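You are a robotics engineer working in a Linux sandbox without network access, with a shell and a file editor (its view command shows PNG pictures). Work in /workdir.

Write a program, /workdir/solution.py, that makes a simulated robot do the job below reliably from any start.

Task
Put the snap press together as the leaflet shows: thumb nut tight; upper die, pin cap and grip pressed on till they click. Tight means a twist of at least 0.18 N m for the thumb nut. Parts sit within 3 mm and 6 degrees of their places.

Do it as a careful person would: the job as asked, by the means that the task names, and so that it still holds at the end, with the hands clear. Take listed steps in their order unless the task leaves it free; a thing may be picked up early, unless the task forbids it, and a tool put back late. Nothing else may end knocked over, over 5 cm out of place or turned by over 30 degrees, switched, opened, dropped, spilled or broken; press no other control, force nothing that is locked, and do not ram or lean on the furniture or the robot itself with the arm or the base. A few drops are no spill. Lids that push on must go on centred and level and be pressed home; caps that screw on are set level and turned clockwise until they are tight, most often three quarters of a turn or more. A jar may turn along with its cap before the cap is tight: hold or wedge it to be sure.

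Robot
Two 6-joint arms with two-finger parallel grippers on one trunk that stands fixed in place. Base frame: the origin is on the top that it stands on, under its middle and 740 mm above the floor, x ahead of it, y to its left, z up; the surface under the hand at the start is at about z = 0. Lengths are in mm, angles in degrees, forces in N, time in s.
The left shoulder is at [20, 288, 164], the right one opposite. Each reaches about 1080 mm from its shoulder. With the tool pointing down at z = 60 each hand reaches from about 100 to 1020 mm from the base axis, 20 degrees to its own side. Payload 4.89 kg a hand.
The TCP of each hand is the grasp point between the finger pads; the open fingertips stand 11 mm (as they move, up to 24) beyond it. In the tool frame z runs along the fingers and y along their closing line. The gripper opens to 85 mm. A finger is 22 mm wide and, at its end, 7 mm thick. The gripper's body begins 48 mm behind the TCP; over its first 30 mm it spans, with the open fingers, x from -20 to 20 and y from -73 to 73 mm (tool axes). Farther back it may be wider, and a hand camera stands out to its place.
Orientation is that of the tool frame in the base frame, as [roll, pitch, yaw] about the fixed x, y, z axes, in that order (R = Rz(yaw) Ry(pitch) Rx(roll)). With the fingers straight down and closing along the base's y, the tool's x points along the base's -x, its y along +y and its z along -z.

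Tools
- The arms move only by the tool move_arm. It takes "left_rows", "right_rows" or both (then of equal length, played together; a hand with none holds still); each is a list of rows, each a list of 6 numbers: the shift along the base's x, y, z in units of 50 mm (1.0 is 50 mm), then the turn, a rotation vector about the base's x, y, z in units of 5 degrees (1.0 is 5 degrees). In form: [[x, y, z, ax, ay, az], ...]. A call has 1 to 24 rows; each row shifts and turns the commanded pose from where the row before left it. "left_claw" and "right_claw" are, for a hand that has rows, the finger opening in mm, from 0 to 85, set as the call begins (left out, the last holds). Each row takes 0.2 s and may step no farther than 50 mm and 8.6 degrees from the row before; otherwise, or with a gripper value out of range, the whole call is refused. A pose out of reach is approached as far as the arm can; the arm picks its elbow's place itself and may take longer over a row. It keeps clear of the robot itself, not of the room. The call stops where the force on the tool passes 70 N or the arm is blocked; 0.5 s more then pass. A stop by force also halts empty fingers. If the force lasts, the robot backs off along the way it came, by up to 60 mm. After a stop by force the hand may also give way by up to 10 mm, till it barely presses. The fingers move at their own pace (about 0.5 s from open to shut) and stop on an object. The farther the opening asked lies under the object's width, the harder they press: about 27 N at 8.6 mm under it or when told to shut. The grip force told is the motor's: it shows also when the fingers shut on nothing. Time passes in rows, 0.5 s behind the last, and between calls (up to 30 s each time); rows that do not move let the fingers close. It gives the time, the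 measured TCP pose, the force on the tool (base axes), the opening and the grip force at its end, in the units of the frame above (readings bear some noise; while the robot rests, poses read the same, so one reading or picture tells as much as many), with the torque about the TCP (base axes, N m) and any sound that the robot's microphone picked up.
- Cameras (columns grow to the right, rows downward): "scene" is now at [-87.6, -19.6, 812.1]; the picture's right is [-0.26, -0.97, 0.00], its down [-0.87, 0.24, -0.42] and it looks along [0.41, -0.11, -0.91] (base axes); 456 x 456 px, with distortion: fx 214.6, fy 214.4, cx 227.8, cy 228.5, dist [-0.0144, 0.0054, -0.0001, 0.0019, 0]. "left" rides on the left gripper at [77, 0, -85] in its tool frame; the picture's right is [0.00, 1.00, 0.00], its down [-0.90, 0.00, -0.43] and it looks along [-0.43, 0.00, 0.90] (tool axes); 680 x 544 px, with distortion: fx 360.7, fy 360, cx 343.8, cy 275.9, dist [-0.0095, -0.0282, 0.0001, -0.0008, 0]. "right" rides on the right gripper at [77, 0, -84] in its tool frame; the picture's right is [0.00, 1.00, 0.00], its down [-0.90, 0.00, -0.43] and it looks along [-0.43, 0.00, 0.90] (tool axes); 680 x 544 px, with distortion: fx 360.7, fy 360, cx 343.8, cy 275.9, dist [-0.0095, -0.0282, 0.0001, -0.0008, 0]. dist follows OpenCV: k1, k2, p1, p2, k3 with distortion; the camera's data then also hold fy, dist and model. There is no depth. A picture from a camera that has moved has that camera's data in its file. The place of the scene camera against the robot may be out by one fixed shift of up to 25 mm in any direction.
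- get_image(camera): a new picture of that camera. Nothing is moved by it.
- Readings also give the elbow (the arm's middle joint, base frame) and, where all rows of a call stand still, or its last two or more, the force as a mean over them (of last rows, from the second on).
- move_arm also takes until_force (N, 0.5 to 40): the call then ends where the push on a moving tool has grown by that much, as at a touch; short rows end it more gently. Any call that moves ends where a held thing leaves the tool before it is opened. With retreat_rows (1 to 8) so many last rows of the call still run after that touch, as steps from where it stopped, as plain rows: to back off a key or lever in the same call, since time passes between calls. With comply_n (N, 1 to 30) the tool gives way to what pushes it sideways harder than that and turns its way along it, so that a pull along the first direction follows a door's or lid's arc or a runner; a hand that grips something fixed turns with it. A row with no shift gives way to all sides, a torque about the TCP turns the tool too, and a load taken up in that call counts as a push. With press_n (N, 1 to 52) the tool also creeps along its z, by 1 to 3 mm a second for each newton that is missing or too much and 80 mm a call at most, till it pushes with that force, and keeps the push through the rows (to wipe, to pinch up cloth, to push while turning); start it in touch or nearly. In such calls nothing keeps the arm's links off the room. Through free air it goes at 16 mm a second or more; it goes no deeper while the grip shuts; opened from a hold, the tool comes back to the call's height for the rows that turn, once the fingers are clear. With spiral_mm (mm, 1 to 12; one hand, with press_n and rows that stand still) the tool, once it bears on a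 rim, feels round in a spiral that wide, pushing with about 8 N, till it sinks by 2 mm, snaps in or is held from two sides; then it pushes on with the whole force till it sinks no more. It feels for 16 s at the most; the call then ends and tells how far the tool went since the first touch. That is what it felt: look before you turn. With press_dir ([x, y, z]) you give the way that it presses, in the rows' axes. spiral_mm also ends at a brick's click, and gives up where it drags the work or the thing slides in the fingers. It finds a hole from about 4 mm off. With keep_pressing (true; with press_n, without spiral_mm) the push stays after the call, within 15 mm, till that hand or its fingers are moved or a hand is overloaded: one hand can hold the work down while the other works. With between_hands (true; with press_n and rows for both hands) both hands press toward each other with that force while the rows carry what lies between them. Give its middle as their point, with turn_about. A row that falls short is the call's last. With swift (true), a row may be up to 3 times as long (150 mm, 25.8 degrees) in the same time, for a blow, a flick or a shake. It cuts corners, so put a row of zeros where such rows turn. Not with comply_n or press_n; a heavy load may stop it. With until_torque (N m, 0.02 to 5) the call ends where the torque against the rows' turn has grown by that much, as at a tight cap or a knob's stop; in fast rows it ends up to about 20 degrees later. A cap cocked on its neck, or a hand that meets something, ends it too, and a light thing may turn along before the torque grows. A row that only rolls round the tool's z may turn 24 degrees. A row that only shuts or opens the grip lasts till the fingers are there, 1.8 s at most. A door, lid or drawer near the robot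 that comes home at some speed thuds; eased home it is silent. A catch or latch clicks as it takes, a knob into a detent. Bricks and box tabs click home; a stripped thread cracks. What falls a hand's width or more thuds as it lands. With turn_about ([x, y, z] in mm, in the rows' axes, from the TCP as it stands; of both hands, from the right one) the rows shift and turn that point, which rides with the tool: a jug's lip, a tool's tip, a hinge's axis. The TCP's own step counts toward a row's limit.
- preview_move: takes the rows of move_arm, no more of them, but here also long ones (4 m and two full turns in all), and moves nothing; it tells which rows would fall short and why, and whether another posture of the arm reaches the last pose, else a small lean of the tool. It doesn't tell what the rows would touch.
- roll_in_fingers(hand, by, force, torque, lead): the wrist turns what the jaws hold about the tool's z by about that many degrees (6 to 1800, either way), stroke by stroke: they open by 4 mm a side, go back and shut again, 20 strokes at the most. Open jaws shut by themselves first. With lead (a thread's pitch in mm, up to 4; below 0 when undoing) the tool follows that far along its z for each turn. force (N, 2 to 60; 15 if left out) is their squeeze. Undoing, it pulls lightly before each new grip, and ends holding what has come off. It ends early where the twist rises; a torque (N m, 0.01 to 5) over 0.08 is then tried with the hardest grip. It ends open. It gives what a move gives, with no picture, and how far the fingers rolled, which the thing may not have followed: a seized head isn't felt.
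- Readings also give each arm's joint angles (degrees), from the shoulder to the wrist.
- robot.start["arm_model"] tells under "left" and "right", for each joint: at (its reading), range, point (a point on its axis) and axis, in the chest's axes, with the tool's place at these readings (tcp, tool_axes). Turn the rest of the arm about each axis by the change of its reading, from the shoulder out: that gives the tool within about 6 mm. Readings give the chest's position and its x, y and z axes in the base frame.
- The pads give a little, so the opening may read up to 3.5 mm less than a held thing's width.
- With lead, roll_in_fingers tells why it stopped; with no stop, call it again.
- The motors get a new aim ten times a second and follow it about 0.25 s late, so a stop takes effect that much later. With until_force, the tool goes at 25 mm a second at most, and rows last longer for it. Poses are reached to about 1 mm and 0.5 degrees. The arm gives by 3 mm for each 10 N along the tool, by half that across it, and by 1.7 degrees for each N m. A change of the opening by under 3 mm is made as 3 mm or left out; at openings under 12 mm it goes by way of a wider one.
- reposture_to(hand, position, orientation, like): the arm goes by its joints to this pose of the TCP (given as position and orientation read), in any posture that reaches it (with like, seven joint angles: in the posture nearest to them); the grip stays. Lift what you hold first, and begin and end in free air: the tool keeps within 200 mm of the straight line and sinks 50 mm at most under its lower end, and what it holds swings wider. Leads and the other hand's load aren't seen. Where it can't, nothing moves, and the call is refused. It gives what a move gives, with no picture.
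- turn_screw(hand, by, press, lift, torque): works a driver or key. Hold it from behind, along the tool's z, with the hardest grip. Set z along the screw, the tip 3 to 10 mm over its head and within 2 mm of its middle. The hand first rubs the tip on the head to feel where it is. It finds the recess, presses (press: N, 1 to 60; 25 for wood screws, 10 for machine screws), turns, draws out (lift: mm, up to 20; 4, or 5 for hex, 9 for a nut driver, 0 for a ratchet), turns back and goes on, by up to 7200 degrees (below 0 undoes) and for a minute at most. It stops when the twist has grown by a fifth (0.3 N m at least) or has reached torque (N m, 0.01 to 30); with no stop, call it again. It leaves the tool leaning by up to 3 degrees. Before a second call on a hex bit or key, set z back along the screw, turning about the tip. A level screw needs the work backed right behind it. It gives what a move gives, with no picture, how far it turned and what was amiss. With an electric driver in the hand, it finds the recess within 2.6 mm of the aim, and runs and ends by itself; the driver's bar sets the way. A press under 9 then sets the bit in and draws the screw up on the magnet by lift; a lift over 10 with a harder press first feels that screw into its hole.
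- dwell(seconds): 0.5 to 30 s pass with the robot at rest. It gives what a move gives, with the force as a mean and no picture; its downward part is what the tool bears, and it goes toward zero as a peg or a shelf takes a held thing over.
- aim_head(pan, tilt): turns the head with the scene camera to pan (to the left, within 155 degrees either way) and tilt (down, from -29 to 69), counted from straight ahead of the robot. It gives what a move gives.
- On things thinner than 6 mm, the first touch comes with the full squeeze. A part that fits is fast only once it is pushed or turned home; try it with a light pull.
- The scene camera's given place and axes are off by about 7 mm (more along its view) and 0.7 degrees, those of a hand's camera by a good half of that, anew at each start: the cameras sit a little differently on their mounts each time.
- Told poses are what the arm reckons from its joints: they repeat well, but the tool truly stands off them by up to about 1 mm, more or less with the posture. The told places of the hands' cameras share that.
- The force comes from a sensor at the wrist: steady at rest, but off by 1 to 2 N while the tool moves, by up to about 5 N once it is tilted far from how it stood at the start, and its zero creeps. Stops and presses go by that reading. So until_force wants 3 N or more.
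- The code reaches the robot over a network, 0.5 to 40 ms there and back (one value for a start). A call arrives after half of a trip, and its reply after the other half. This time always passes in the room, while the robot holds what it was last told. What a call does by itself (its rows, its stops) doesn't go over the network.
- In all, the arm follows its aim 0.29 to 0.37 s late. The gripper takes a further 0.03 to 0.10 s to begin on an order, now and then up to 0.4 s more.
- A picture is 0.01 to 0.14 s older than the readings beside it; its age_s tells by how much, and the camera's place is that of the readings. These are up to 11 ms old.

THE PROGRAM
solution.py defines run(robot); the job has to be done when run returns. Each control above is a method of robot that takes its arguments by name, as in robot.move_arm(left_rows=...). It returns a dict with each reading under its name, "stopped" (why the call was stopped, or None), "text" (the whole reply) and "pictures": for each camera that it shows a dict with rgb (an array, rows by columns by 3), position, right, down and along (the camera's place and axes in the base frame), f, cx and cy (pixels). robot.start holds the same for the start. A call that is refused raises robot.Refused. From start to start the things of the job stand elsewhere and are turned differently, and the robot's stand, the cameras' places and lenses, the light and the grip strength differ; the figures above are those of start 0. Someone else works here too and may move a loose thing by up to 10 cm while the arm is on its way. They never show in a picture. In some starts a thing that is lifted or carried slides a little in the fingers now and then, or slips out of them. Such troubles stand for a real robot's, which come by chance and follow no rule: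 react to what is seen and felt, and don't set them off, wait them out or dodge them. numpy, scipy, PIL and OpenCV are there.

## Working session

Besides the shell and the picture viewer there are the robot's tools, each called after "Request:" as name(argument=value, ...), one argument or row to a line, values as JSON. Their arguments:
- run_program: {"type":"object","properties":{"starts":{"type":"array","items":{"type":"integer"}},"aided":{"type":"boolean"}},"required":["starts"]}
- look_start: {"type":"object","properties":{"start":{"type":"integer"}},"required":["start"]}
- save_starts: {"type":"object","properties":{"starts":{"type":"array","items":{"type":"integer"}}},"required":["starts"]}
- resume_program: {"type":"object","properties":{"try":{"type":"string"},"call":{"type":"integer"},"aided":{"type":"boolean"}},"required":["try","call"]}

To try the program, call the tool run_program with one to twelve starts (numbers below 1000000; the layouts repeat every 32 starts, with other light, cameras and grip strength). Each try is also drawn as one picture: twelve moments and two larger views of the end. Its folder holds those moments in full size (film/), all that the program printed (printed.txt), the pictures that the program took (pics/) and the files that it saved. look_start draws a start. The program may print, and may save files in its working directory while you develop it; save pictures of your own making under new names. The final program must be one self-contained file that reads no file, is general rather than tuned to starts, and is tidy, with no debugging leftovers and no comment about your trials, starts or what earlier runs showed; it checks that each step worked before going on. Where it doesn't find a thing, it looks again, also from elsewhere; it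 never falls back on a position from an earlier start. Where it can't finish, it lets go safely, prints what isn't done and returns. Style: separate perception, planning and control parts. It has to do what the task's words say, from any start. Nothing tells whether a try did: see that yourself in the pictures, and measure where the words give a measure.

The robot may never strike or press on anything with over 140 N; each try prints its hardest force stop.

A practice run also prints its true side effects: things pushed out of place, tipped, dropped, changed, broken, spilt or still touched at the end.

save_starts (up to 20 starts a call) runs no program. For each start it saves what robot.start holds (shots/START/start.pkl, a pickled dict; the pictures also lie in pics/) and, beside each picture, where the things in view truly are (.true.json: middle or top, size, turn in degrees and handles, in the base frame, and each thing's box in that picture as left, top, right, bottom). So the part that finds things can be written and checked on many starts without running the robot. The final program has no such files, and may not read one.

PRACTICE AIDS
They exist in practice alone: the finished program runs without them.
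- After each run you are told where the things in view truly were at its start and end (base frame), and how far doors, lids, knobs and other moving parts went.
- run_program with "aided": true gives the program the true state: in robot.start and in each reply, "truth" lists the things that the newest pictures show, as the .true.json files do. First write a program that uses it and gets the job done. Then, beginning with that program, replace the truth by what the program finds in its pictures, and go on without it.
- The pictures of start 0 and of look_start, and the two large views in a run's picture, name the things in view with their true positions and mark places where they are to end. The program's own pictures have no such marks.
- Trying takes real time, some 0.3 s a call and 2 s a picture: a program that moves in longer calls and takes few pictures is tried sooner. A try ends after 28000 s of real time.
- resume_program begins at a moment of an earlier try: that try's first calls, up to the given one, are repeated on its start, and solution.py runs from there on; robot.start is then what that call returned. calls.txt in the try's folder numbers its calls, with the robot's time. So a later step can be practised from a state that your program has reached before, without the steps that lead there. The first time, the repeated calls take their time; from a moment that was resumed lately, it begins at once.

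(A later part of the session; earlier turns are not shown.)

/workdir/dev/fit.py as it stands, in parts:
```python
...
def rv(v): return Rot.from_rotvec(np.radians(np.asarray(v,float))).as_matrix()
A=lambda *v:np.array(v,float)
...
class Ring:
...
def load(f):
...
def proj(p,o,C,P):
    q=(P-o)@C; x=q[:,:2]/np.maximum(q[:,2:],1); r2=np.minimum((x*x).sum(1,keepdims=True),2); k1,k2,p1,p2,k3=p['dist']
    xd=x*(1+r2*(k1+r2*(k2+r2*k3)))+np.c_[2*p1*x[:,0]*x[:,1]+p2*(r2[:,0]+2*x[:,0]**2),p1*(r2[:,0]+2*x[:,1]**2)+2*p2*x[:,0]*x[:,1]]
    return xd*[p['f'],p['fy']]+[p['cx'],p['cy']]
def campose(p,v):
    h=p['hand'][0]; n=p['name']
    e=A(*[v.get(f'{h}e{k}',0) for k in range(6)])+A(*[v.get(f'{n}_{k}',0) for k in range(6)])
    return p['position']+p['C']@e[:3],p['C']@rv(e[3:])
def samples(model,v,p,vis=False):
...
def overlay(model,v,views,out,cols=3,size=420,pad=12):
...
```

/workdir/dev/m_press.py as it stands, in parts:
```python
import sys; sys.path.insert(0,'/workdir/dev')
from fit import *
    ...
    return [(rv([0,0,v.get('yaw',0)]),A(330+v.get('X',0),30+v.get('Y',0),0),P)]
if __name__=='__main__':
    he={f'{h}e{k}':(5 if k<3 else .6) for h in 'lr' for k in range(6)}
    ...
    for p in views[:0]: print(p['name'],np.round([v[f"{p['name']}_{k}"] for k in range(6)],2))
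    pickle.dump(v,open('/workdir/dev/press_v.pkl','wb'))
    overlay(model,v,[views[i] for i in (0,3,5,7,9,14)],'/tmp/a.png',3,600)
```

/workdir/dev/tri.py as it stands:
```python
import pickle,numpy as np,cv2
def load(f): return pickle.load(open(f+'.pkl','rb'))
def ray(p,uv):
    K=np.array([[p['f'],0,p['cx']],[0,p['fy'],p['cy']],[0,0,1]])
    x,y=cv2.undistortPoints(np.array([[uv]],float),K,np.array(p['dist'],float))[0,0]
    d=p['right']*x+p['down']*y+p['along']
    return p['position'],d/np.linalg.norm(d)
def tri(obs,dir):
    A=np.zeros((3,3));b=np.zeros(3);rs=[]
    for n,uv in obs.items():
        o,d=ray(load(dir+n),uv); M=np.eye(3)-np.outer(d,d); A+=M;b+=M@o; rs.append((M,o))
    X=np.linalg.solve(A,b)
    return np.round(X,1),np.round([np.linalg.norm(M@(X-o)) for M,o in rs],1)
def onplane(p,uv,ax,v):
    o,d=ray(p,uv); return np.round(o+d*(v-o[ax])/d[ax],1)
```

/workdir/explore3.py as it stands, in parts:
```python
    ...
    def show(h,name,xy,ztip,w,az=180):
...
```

View /tmp/a.png

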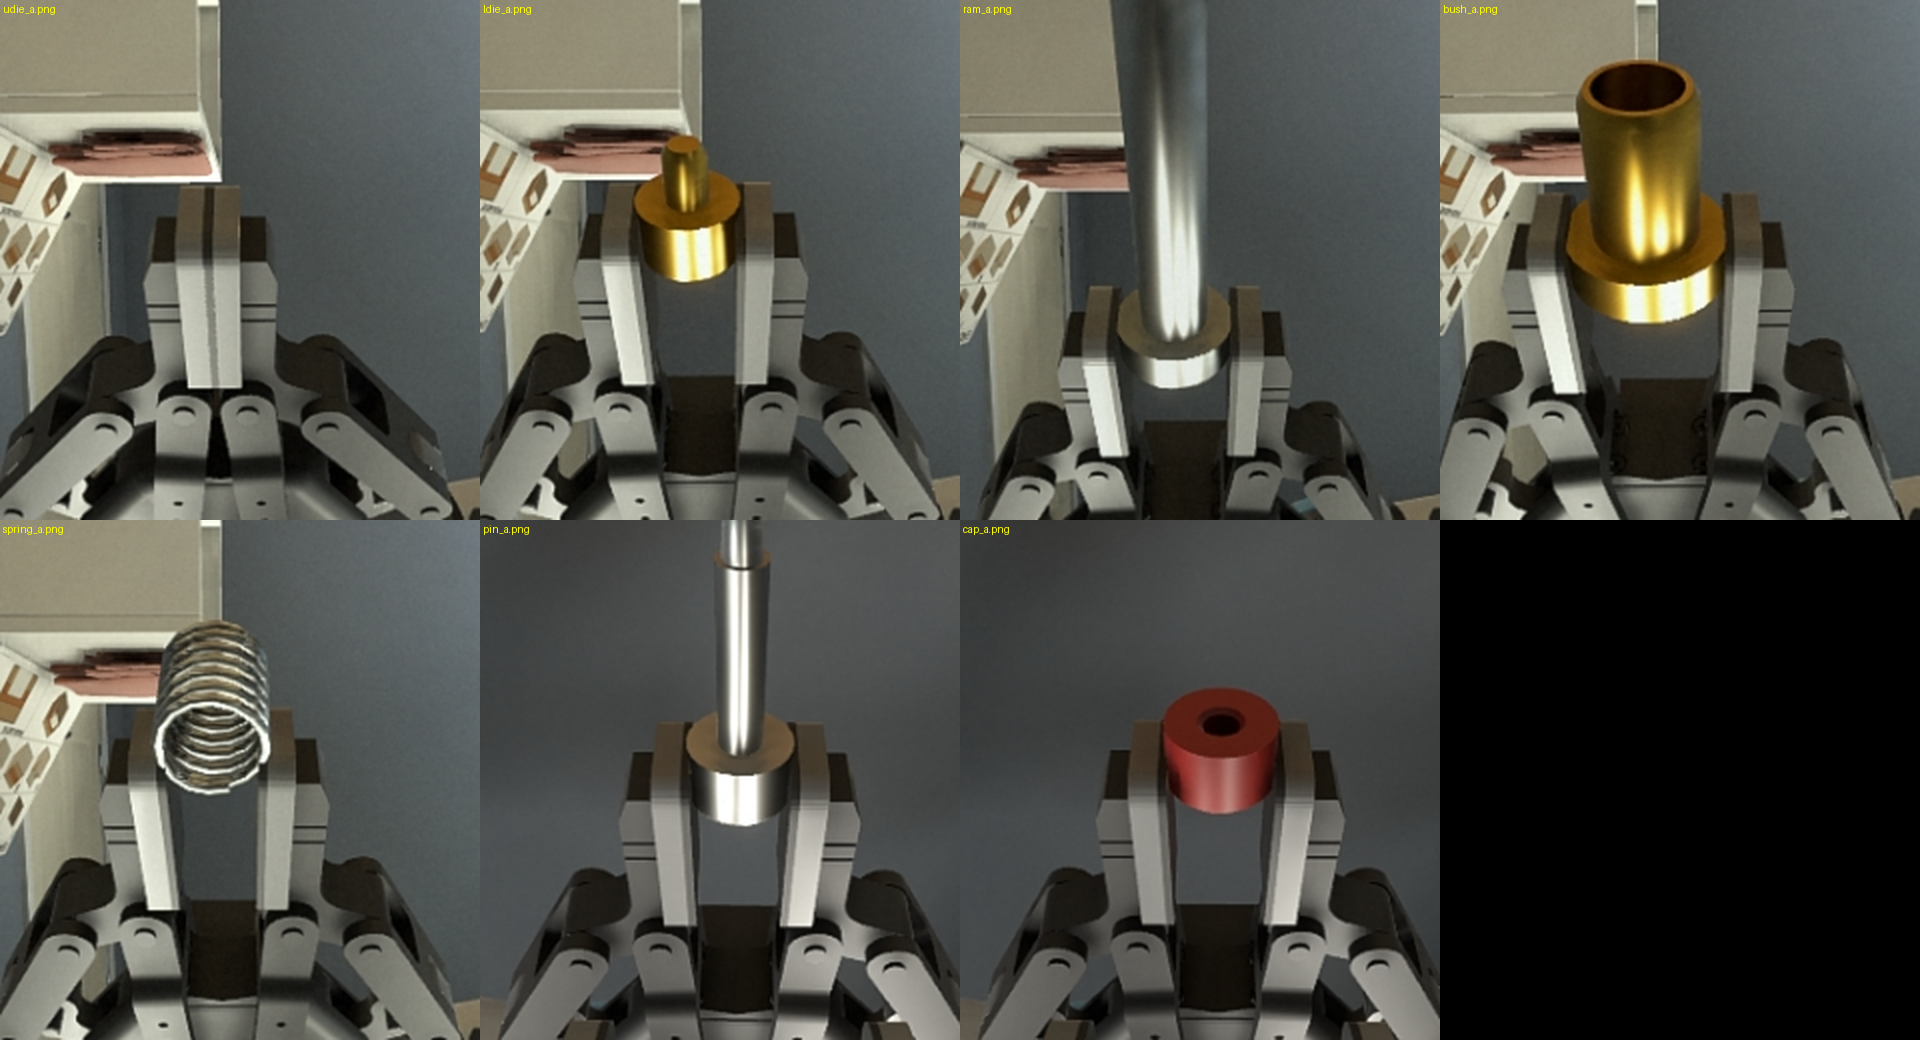

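View /tmp/b.png

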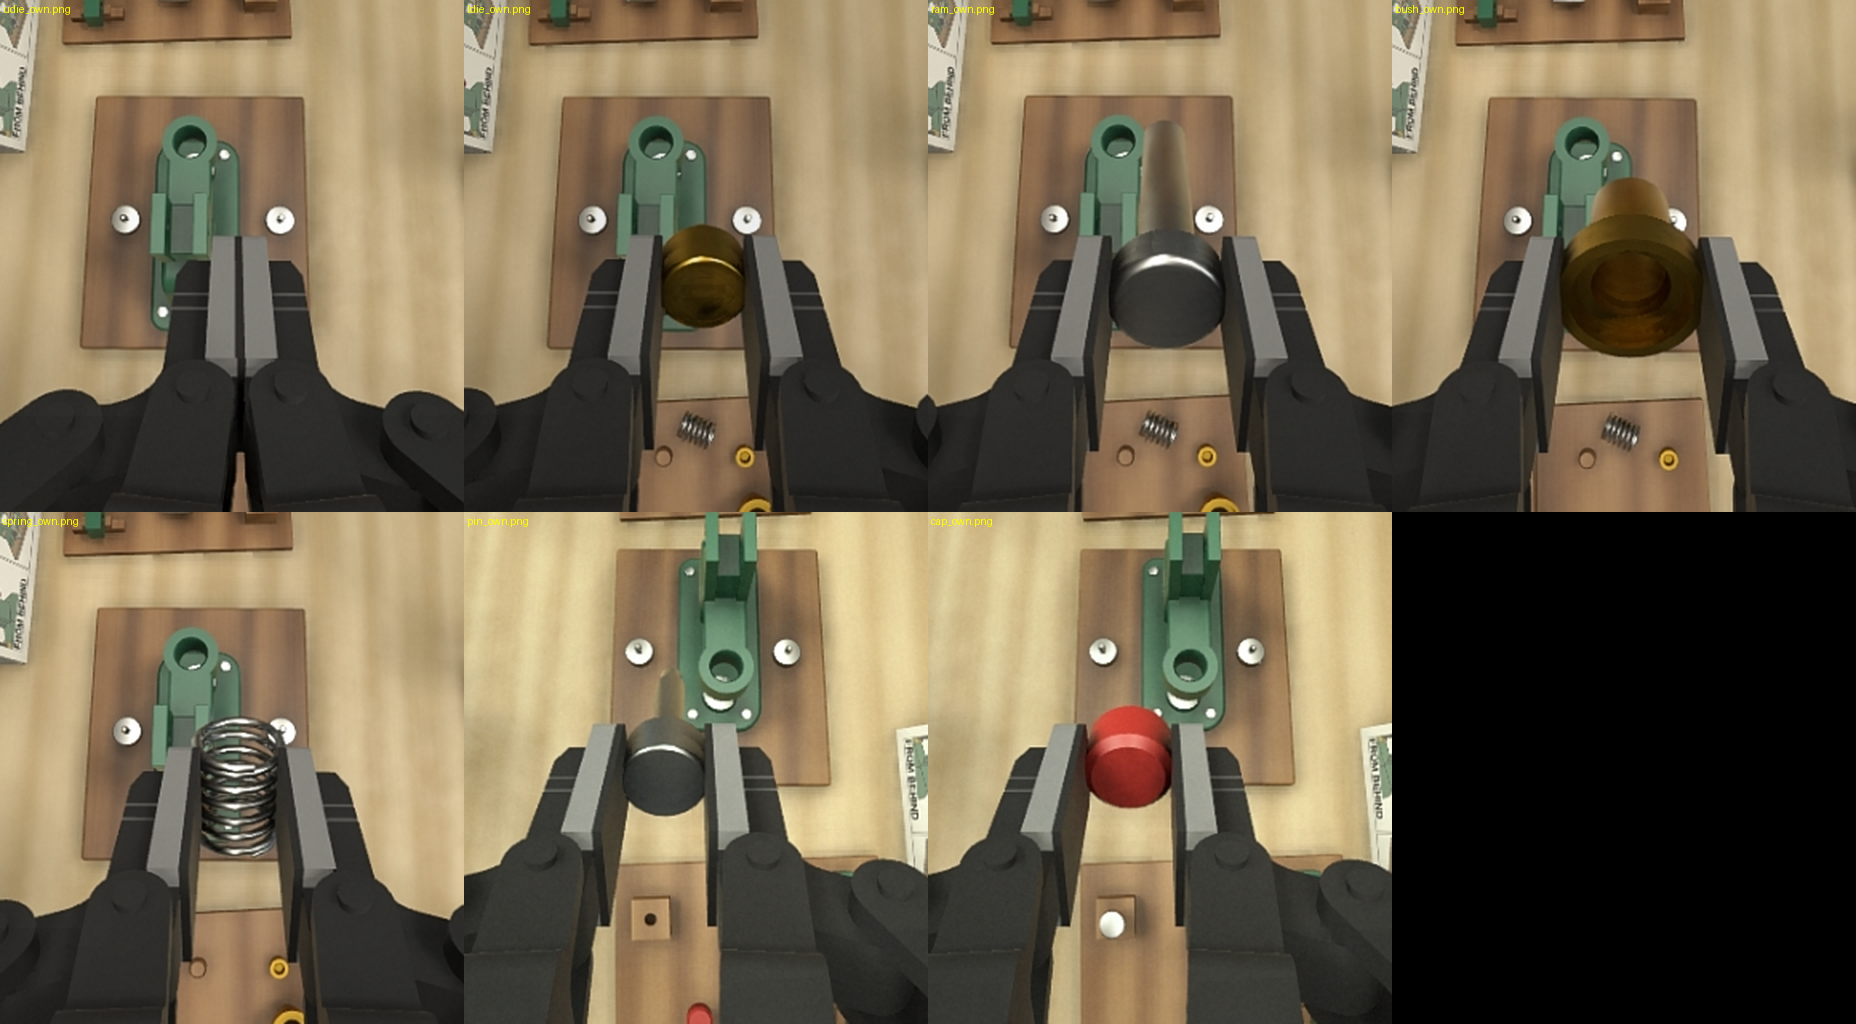

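```bash
cd /workdir; cat > dev/m_parts.py <<'E'
import sys; sys.path.insert(0,'/workdir/dev')
from fit import *
from tri import onplane
HE={k:v for k,v in pickle.load(open('/workdir/dev/press_v.pkl','rb')).items() if k[1:2]=='e' and k[2:].isdigit()}
D='/workdir/runs/006_start5/'
CAMR=np.array([[0,-0.9026,-0.4303],[1,0,0],[0,-0.4303,0.9026]])
def own(name,hand):
    p=load(D+name+'_own'); p['hand']=hand; p['mask'][:]=0
    R=p['C']@CAMR.T; P=p['position']-R@([77,0,-85] if hand=='left' else [77,0,-84.5])
    return p,P,R
def bp(p,uv,P,R,ax,val):
    o,C=campose(p,HE); q=dict(p,position=(o-P)@R,right=C[:,0]@R,down=C[:,1]@R,along=C[:,2]@R)
    return onplane(q,uv,ax,val)
if __name__=='__main__':
    ims=[]
    for name,hand in [('udie','left'),('ldie','left'),('ram','left'),('bush','left'),('pin','right'),('cap','right')]:
        p,P,R=own(name,hand); a=load(D+name+'_a'); o,C=campose(a,HE)
        # orthographic-like resampling onto the tool's x=0 plane
        S=7; ys=np.arange(-22,22,1/S); zs=np.arange(-18,110,1/S); Y,Z=np.meshgrid(ys,zs)
        X=np.c_[0*Y.ravel(),Y.ravel(),Z.ravel()]@R.T+P
        uv=proj(a,o,C,X).reshape(*Y.shape,2).astype(np.float32)
        im=cv2.remap(a['rgb'],uv[...,0],uv[...,1],cv2.INTER_CUBIC)
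        for z in range(-15,110,5):
            y=int((z+18)*S); im[y,:(30 if z%10==0 else 12)]=(0,255,0); 
            if z%10==0: cv2.putText(im,str(z),(32,y+4),0,.4,(0,255,0))
        for y in range(-20,21,5): im[:15,int((y+22)*S)]=(0,255,0)
        ims.append(im); print(name,np.round((o-P)@R))
    Image.fromarray(np.hstack(ims)).save('/tmp/a.png')
    a=load('/workdir/runs/005_start5/q_hand'); o,C=campose(a,HE); P=A(300,-150,250); R=np.diag([-1.,1,-1])
    S=3.5; xs=np.arange(-90,120,1/S); zs=np.arange(-300,30,1/S); X,Z=np.meshgrid(xs,zs); ims=[]
    for yy in (0,):
        Q=np.c_[X.ravel(),0*X.ravel()+yy,Z.ravel()]@R.T+P; uv=proj(a,o,C,Q).reshape(*X.shape,2).astype(np.float32)
        im=(255*(cv2.remap(a['rgb'],uv[...,0],uv[...,1],cv2.INTER_CUBIC)/255)**.6).astype(np.uint8)
        for z in range(-300,30,20): im[int((z+300)*S),::4]=(0,255,0); cv2.putText(im,str(z),(2,int((z+300)*S)-2),0,.4,(0,255,0))
        for x in range(-80,120,20): im[::4,int((x+90)*S)]=(0,255,0); cv2.putText(im,str(x),(int((x+90)*S)+2,12),0,.4,(0,255,0))
        ims.append(im)
    print(np.round((o-P)@R))
    p,P,R=own('udie','left'); a=load(D+'udie_a'); o,C=campose(a,HE)
    xs=np.arange(-90,90,1/S); X,Z=np.meshgrid(xs,zs)
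    Q=np.c_[0*X.ravel()-15,X.ravel(),Z.ravel()]@R.T+P; uv=proj(a,o,C,Q).reshape(*X.shape,2).astype(np.float32)
    im=(255*(cv2.remap(a['rgb'],uv[...,0],uv[...,1],cv2.INTER_CUBIC)/255)**.6).astype(np.uint8)
    for z in range(-300,30,20): im[int((z+300)*S),::4]=(0,255,0)
    for x in range(-80,90,20): im[::4,int((x+90)*S)]=(0,255,0); cv2.putText(im,str(x),(int((x+90)*S)+2,500),0,.4,(0,255,0))
    Image.fromarray(np.hstack(ims+[im])[450:]).save('/tmp/b.png')
E
python3 dev/m_parts.py
```

```text
udie [112.   5. 103.]
ldie [112.   5. 104.]
ram [111.   5. 130.]
bush [111.   6. 105.]
pin [105.  -3. 107.]
cap [105.  -3. 106.]
[   1.  295. -116.]
```

View /tmp/a.png

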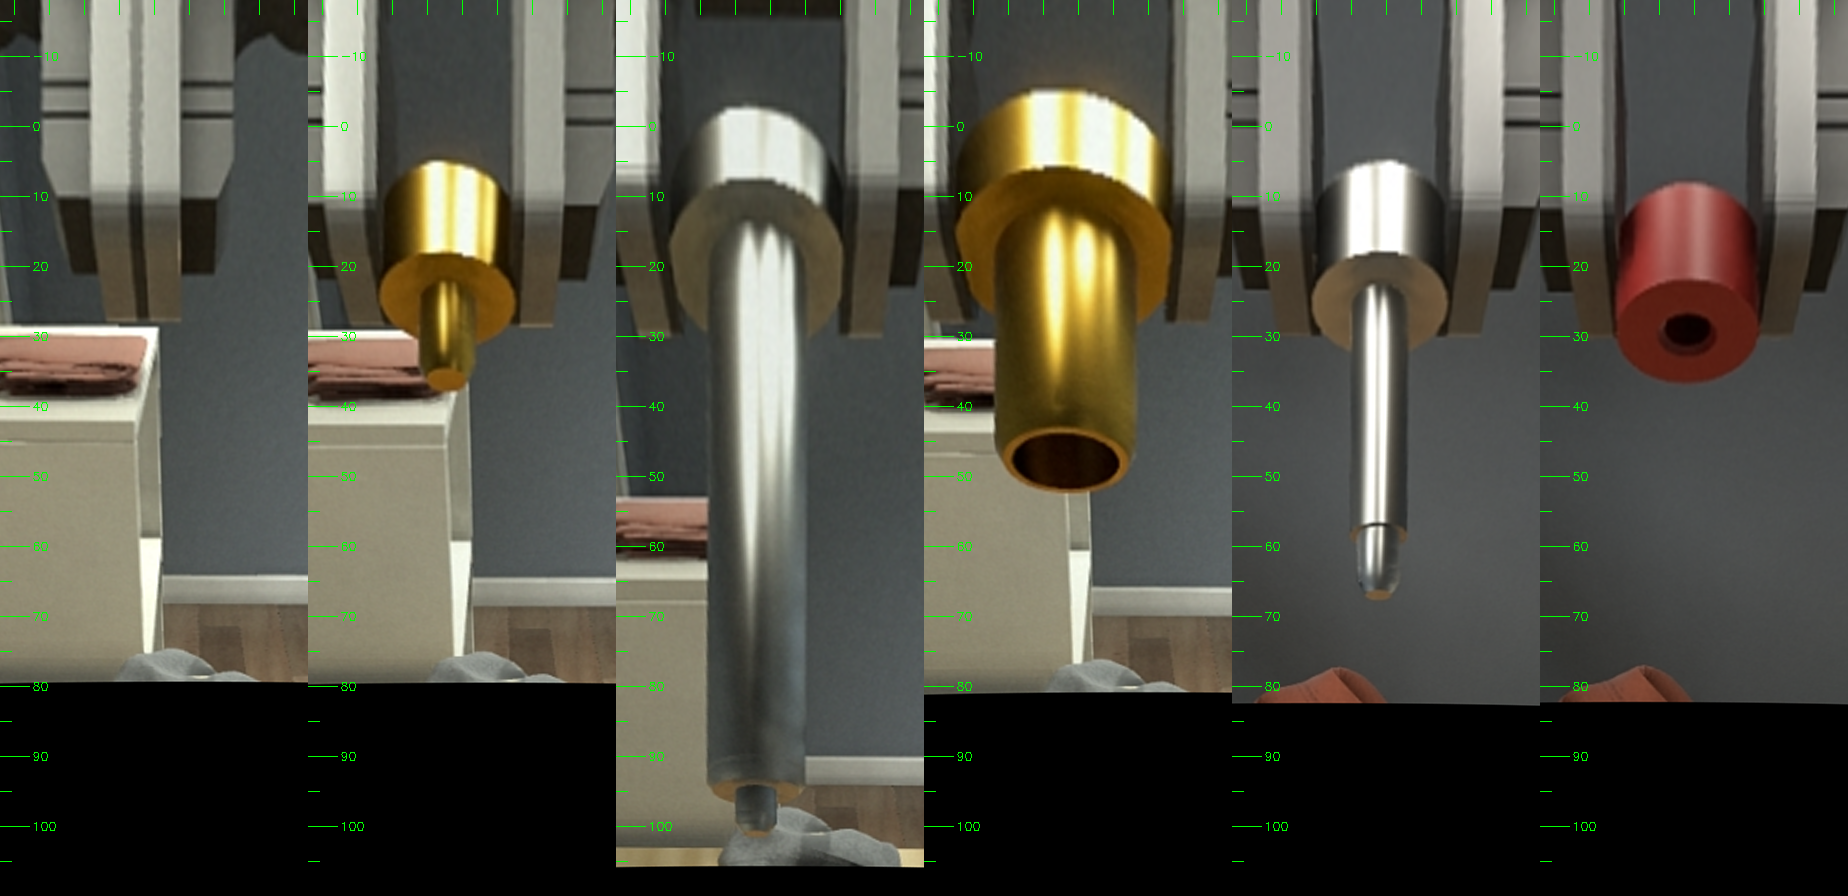

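View /tmp/b.png

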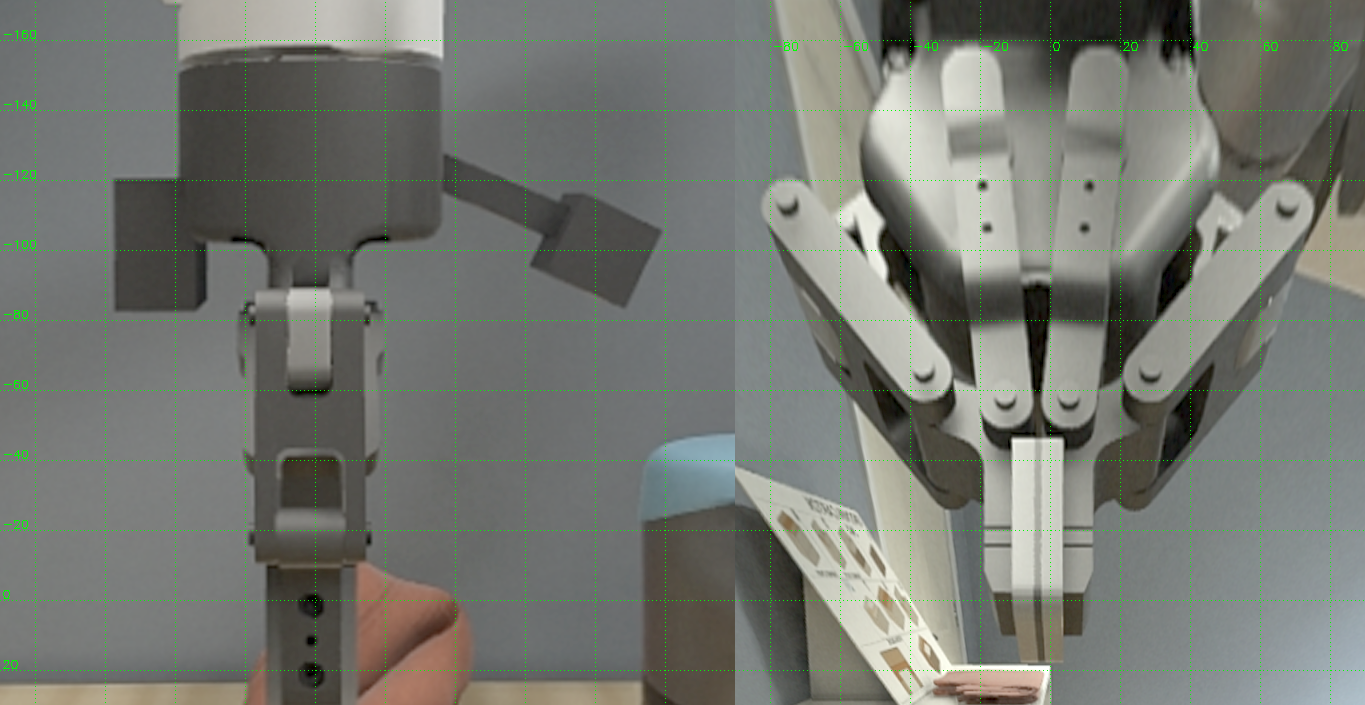

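```bash
cd /workdir; cat > dev/ortho.py <<'E'
import sys; sys.path.insert(0,'/workdir/dev')
from fit import *
HE={k:v for k,v in pickle.load(open('/workdir/dev/press_v.pkl','rb')).items() if k[1:2]=='e' and k[2:].isdigit()}
def ortho(p,origin,ex,ey,xr,yr,S,step=10,gam=.7):
    o,C=campose(p,HE); xs=np.arange(*xr,1/S); ys=np.arange(*yr,1/S); X,Y=np.meshgrid(xs,ys)
    Q=A(*origin)+X.reshape(-1,1)*A(*ex)+Y.reshape(-1,1)*A(*ey); uv=proj(p,o,C,Q).reshape(*X.shape,2).astype(np.float32)
    im=(255*(cv2.remap(p['rgb'],uv[...,0],uv[...,1],cv2.INTER_CUBIC)/255)**gam).astype(np.uint8)
    for y in range(-(-yr[0]//step)*step,yr[1],step): k=int((y-yr[0])*S); im[k,::6]=(0,255,255); cv2.putText(im,str(y),(2,k-2),0,.38,(0,0,255))
    for x in range(-(-xr[0]//step)*step,xr[1],step): k=int((x-xr[0])*S); im[::6,k]=(0,255,255); cv2.putText(im,str(x),(k+2,10),0,.38,(0,0,255))
    return im
def stack(ims,out):
    w=max(i.shape[1] for i in ims); Image.fromarray(np.vstack([np.pad(i,((0,4),(0,w-i.shape[1]),(0,0))) for i in ims])).save(out)
E
cat > /tmp/t.py <<'E'
import sys; sys.path.insert(0,'/workdir/dev')
from ortho import *
D='/workdir/runs/005_start5/';D4='/workdir/runs/004_start5/'
R=rv([0,0,2]); ex,ey,ez=R.T
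lt=load(D+'l_top'); la=load(D4+'leaf_all'); la['hand']='right'; pf=load(D4+'press_front'); pf['hand']='right'; lf=load(D4+'leaf_11'); lf['hand']='right'
stack([ortho(lt,(357,-251,23),ey,ex,(-120,120),(-30,30),6),ortho(lt,(357,-251,8),ey,ex,(-120,120),(-120,120),4,20)],'/tmp/a.png')
stack([ortho(la,A(357,-251,0)+68*ex,ey,-ez,(-120,120),(-70,0),6),ortho(pf,A(357,-251,0)+68*ex,ey,-ez,(-120,120),(-70,0),6),ortho(pf,A(357,-251,0)+12*ex,ey,-ez,(-120,120),(-50,0),6)],'/tmp/b.png')
E
python3 /tmp/t.py
```

```text
(no output)
```

View /tmp/a.png

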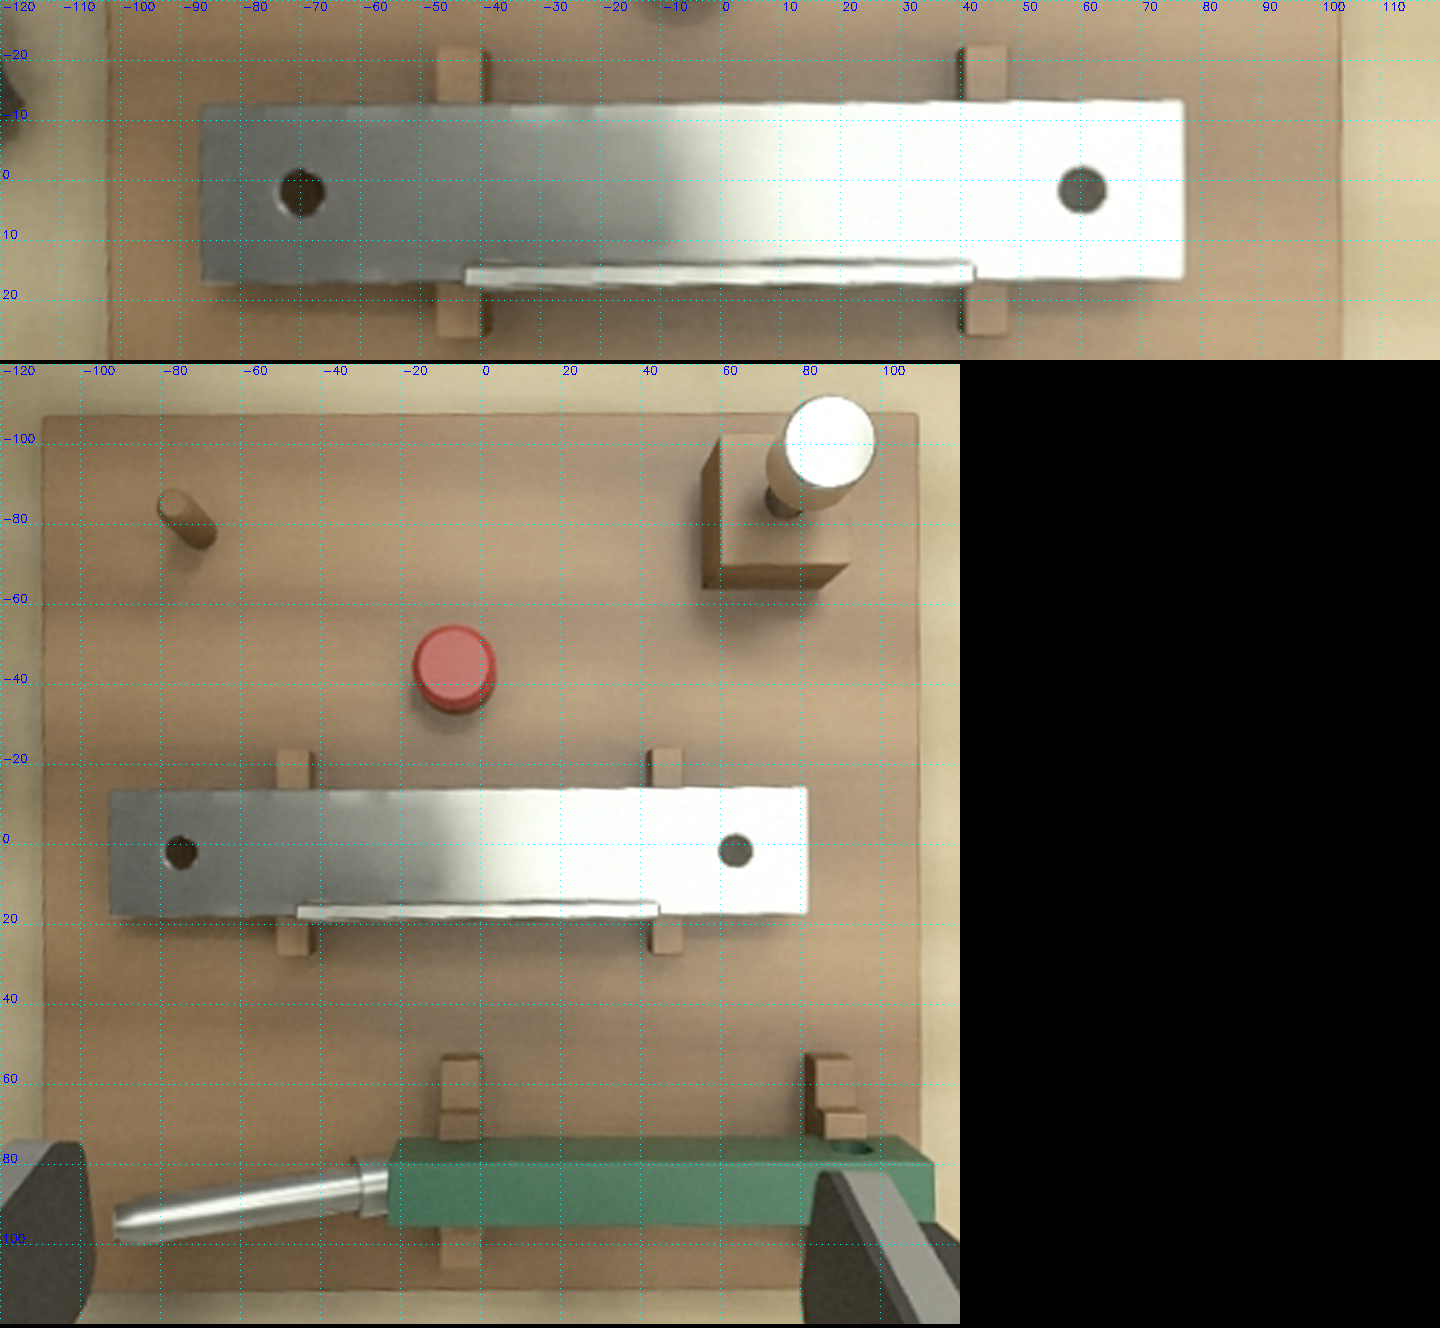

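View /tmp/b.png

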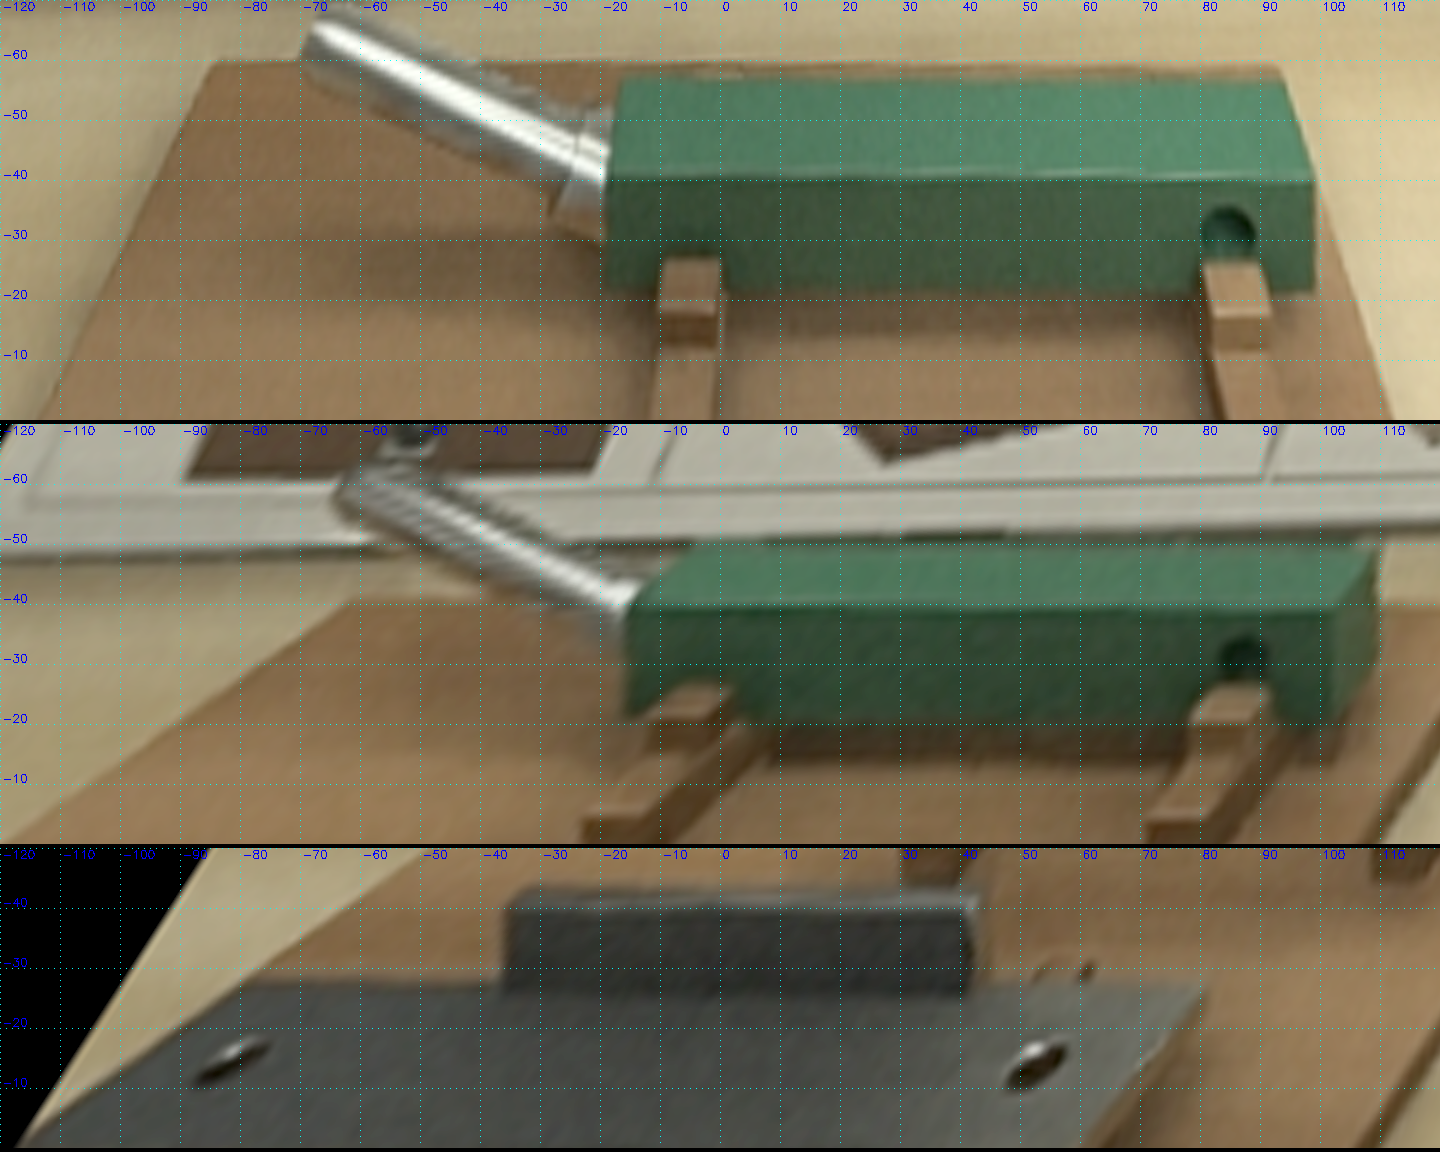

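```bash
cd /workdir; cat > dev/m_boards.py <<'E'
import sys; sys.path.insert(0,'/workdir/dev')
from ortho import *
D='/workdir/runs/005_start5/';D4='/workdir/runs/004_start5/'
def l4(n,h='right'): p=load(D4+n); p['hand']=h; return p
def run(model,g,views,ov,out,pose):
    v=dict(HE,**g); fr={k:2 for k in pose}
    v=fit(model,v,fr,views,[6,5,4])
    fr.update({k:2 for k in g})
    for p in views: fr.update({f"{p['name']}_{k}":(.5 if k<3 else .1) for k in range(6)})
    v=fit(model,v,fr,views,[4,4,3,3,2,2]); show(v,fr); overlay(model,v,[views[i] for i in ov],out,2,800)
gl=dict(X=357,Y=-251,yaw=2,bz=8,bx=110,by=110,g0=-87,g1=77,gw=15,gz0=18,gz1=23,fz=39,fl=40,ft=3,h0=-70,h1=60,hr=4,rz=18,rx=24,ry=44,rw=4,kx=-80,ky=70,kw=15,kz=30,lx=75,lw=7,lz0=21,lz1=41,l0=-19,l1=99,ly=85,lz=31,lr=4.5,ta=25,tz=37,tl=56,tr=5,cr=7,cl=8,sy0=-5,sy1=85,sx=21,sz=21,sw=4.5,pgx=-80,pgy=-70,pgr=4,pgz=30,pz0=50.5,pz1=60.5,px=316,py=-399,pyaw=25,pr0=12.5,pr1=10.5,pl=72,pz=12)
def lever(v):
    g=type('G',(),v); d=A(0,-math.cos(math.radians(g.ta)),math.sin(math.radians(g.ta))); t0=A(g.lx,g.l0,g.tz)
    P=[Box((-g.bx,-g.by,0),(g.bx,g.by,g.bz),n=20),Box((-g.gw,g.g0,g.gz0),(g.gw,g.g1,g.gz1),n=16),Box((g.gw-g.ft,-g.fl,g.gz1),(g.gw,g.fl,g.fz),skip=[(2,0)]),Ring((0,g.h0,g.gz1),(0,0,1),g.hr,12),Ring((0,g.h1,g.gz1),(0,0,1),g.hr,12),
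     Box((g.kx-g.kw,g.ky-g.kw,g.bz),(g.kx+g.kw,g.ky+g.kw,g.kz),n=5),Cyl((g.kx,g.ky,g.pz0),(g.kx,g.ky,g.pz1),9.5),Cyl((g.kx,g.ky,g.kz),(g.kx,g.ky,g.pz0),4,rims=(0,0)),
     Box((g.lx-g.lw,g.l0,g.lz0),(g.lx+g.lw,g.l1,g.lz1)),Ring((g.lx-g.lw,g.ly,g.lz),(1,0,0),g.lr,16),Cyl(t0,t0+d*g.cl,g.cr,rims=(0,1),m=3),Cyl(t0+d*g.cl,t0+d*g.tl,g.tr,rims=(0,1),n=10,m=12),Cyl((g.pgx,g.pgy,g.bz),(g.pgx,g.pgy,g.pgz),g.pgr,n=10)]
    for s in(-1,1): P.append(Box((-g.rx,s*g.ry-g.rw,g.bz),(g.rx,s*g.ry+g.rw,g.rz),n=6))
    for y in(g.sy0,g.sy1): P.append(Box((g.lx-g.sx,y-g.sw,g.bz),(g.lx+g.sx,y+g.sw,g.sz),n=6))
    return [(rv([0,0,g.yaw]),A(g.X,g.Y,0),P),(rv([0,0,g.pyaw]),A(g.px,g.py,g.pz),[Cyl((-g.pl/2,0,0),(g.pl/2,0,0),g.pr0,r1=g.pr1)])]
gs=dict(X=325,Y=266,yaw=3,bz=8,bx=95,by=85,kx=60,kw=20,ky=75,kz=30,dy=-45,ry=45,dz=41.5,rz0=89.5,rz1=97.5,ux=-60,uy=-45,ur=7,uh=3.5,uz=24,pgx=0,pgy=45,pgr=6,pgz=16,sx=257,sy=258,sr=10.2,fr=14.8,fz0=37,fz1=45,fi=11.5,fb=8,fd=41,nx=216,ny=399,nr=13.7,nz=15,nh=3)
def small(v):
    g=type('G',(),v)
    P=[Box((-g.bx,-g.by,0),(g.bx,g.by,g.bz),n=20),Box((g.kx-g.kw,-g.ky,g.bz),(g.kx+g.kw,g.ky,g.kz)),Cyl((g.kx,g.dy,g.kz),(g.kx,g.dy,g.dz),9.5,m=4),Cyl((g.kx,g.ry,g.rz0),(g.kx,g.ry,g.rz1),12.5,m=3),Cyl((g.kx,g.ry,g.kz),(g.kx,g.ry,g.rz0),7,rims=(0,0)),
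       Cyl((g.ux,g.uy,g.bz),(g.ux,g.uy,g.uz),g.ur,m=4),Ring((g.ux,g.uy,g.uz),(0,0,1),g.uh,12)]+[Cyl((g.pgx,s*g.pgy,g.bz),(g.pgx,s*g.pgy,g.pgz),g.pgr,n=12,m=3) for s in(-1,1)]
    Q=[Cyl((g.sx,g.sy,g.bz),(g.sx,g.sy,g.fz0),g.sr,rims=(0,0)),Cyl((g.sx,g.sy,g.fz0),(g.sx,g.sy,g.fz1),g.fr,m=3),Ring((g.sx,g.sy,g.fz1),(0,0,1),g.fi),Ring((g.sx,g.sy,g.fd),(0,0,1),g.fb),Cyl((g.nx,g.ny,0),(g.nx,g.ny,g.nz),g.nr),Ring((g.nx,g.ny,g.nz),(0,0,1),g.nh,10)]
    return [(rv([0,0,g.yaw]),A(g.X,g.Y,0),P),(np.eye(3),A(0,0,0),Q)]
if __name__=='__main__':
    run(lever,gl,[load(D+n) for n in 'l_top l_s1 q_2 q_4 q_5 p_head p_top0 p_top1 q_3'.split()]+[l4(n) for n in 'lboard leaf_all press_front press_top'.split()],[1,10],'/tmp/a.png',['X','Y','yaw'])
    run(small,gs,[load(D+n) for n in 's_top p_b1 p_f2 p_b2 p_top0 p_top2 q_1 q_5 p_s3'.split()]+[l4('sboard','left'),l4('press_front'),l4('press_top')],[0,10],'/tmp/b.png',['X','Y','yaw'])
    stack([np.array(Image.open('/tmp/a.png')),np.array(Image.open('/tmp/b.png'))],'/tmp/a.png')
E
python3 dev/m_boards.py
```

```text
n 8280 med 0.646 inl 0.51
n 8307 med 0.265 inl 0.77
X=358.67 Y=-250.59 yaw=2.18 bz=8.13 bx=109.68 by=109.38 g0=-87.13 g1=76.92 gw=14.85 gz0=18.21 gz1=22.79 fz=38.33 fl=39.60 ft=3.46 h0=-69.92 h1=59.95 hr=3.64 rz=17.56 rx=24.76 ry=44.96 rw=3.84 kx=-80.03 ky=70.04 kw=14.87 kz=29.69 lx=75.12 lw=6.90 lz0=18.19 lz1=37.65 l0=-19.90 l1=99.77 ly=84.92 lz=28.39 lr=4.45 ta=23.53 tz=36.17 tl=56.49 tr=3.49 cr=6.85 cl=7.15 sy0=-5.18 sy1=85.04 sx=24.77 sz=17.46 sw=4.75 pgx=-80.11 pgy=-70.37 pgr=4.30 pgz=29.40 pz0=48.75 pz1=60.17 px=317.77 py=-399.76 pyaw=23.67 pr0=12.22 pr1=10.30 pl=73.40 pz=12.30
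n 5571 med 0.565 inl 0.61
n 5557 med 0.209 inl 0.8
X=326.12 Y=266.64 yaw=2.93 bz=7.21 bx=94.95 by=84.91 kx=60.06 kw=19.97 ky=74.98 kz=29.18 dy=-44.74 ry=45.01 dz=40.76 rz0=87.82 rz1=96.41 ux=-60.16 uy=-45.11 ur=6.92 uh=4.10 uz=23.50 pgx=-0.03 pgy=45.25 pgr=6.72 pgz=16.82 sx=257.38 sy=258.03 sr=9.47 fr=15.54 fz0=35.96 fz1=44.67 fi=12.58 fb=8.00 fd=41.00 nx=216.06 ny=399.58 nr=14.00 nz=14.23 nh=3.04
```

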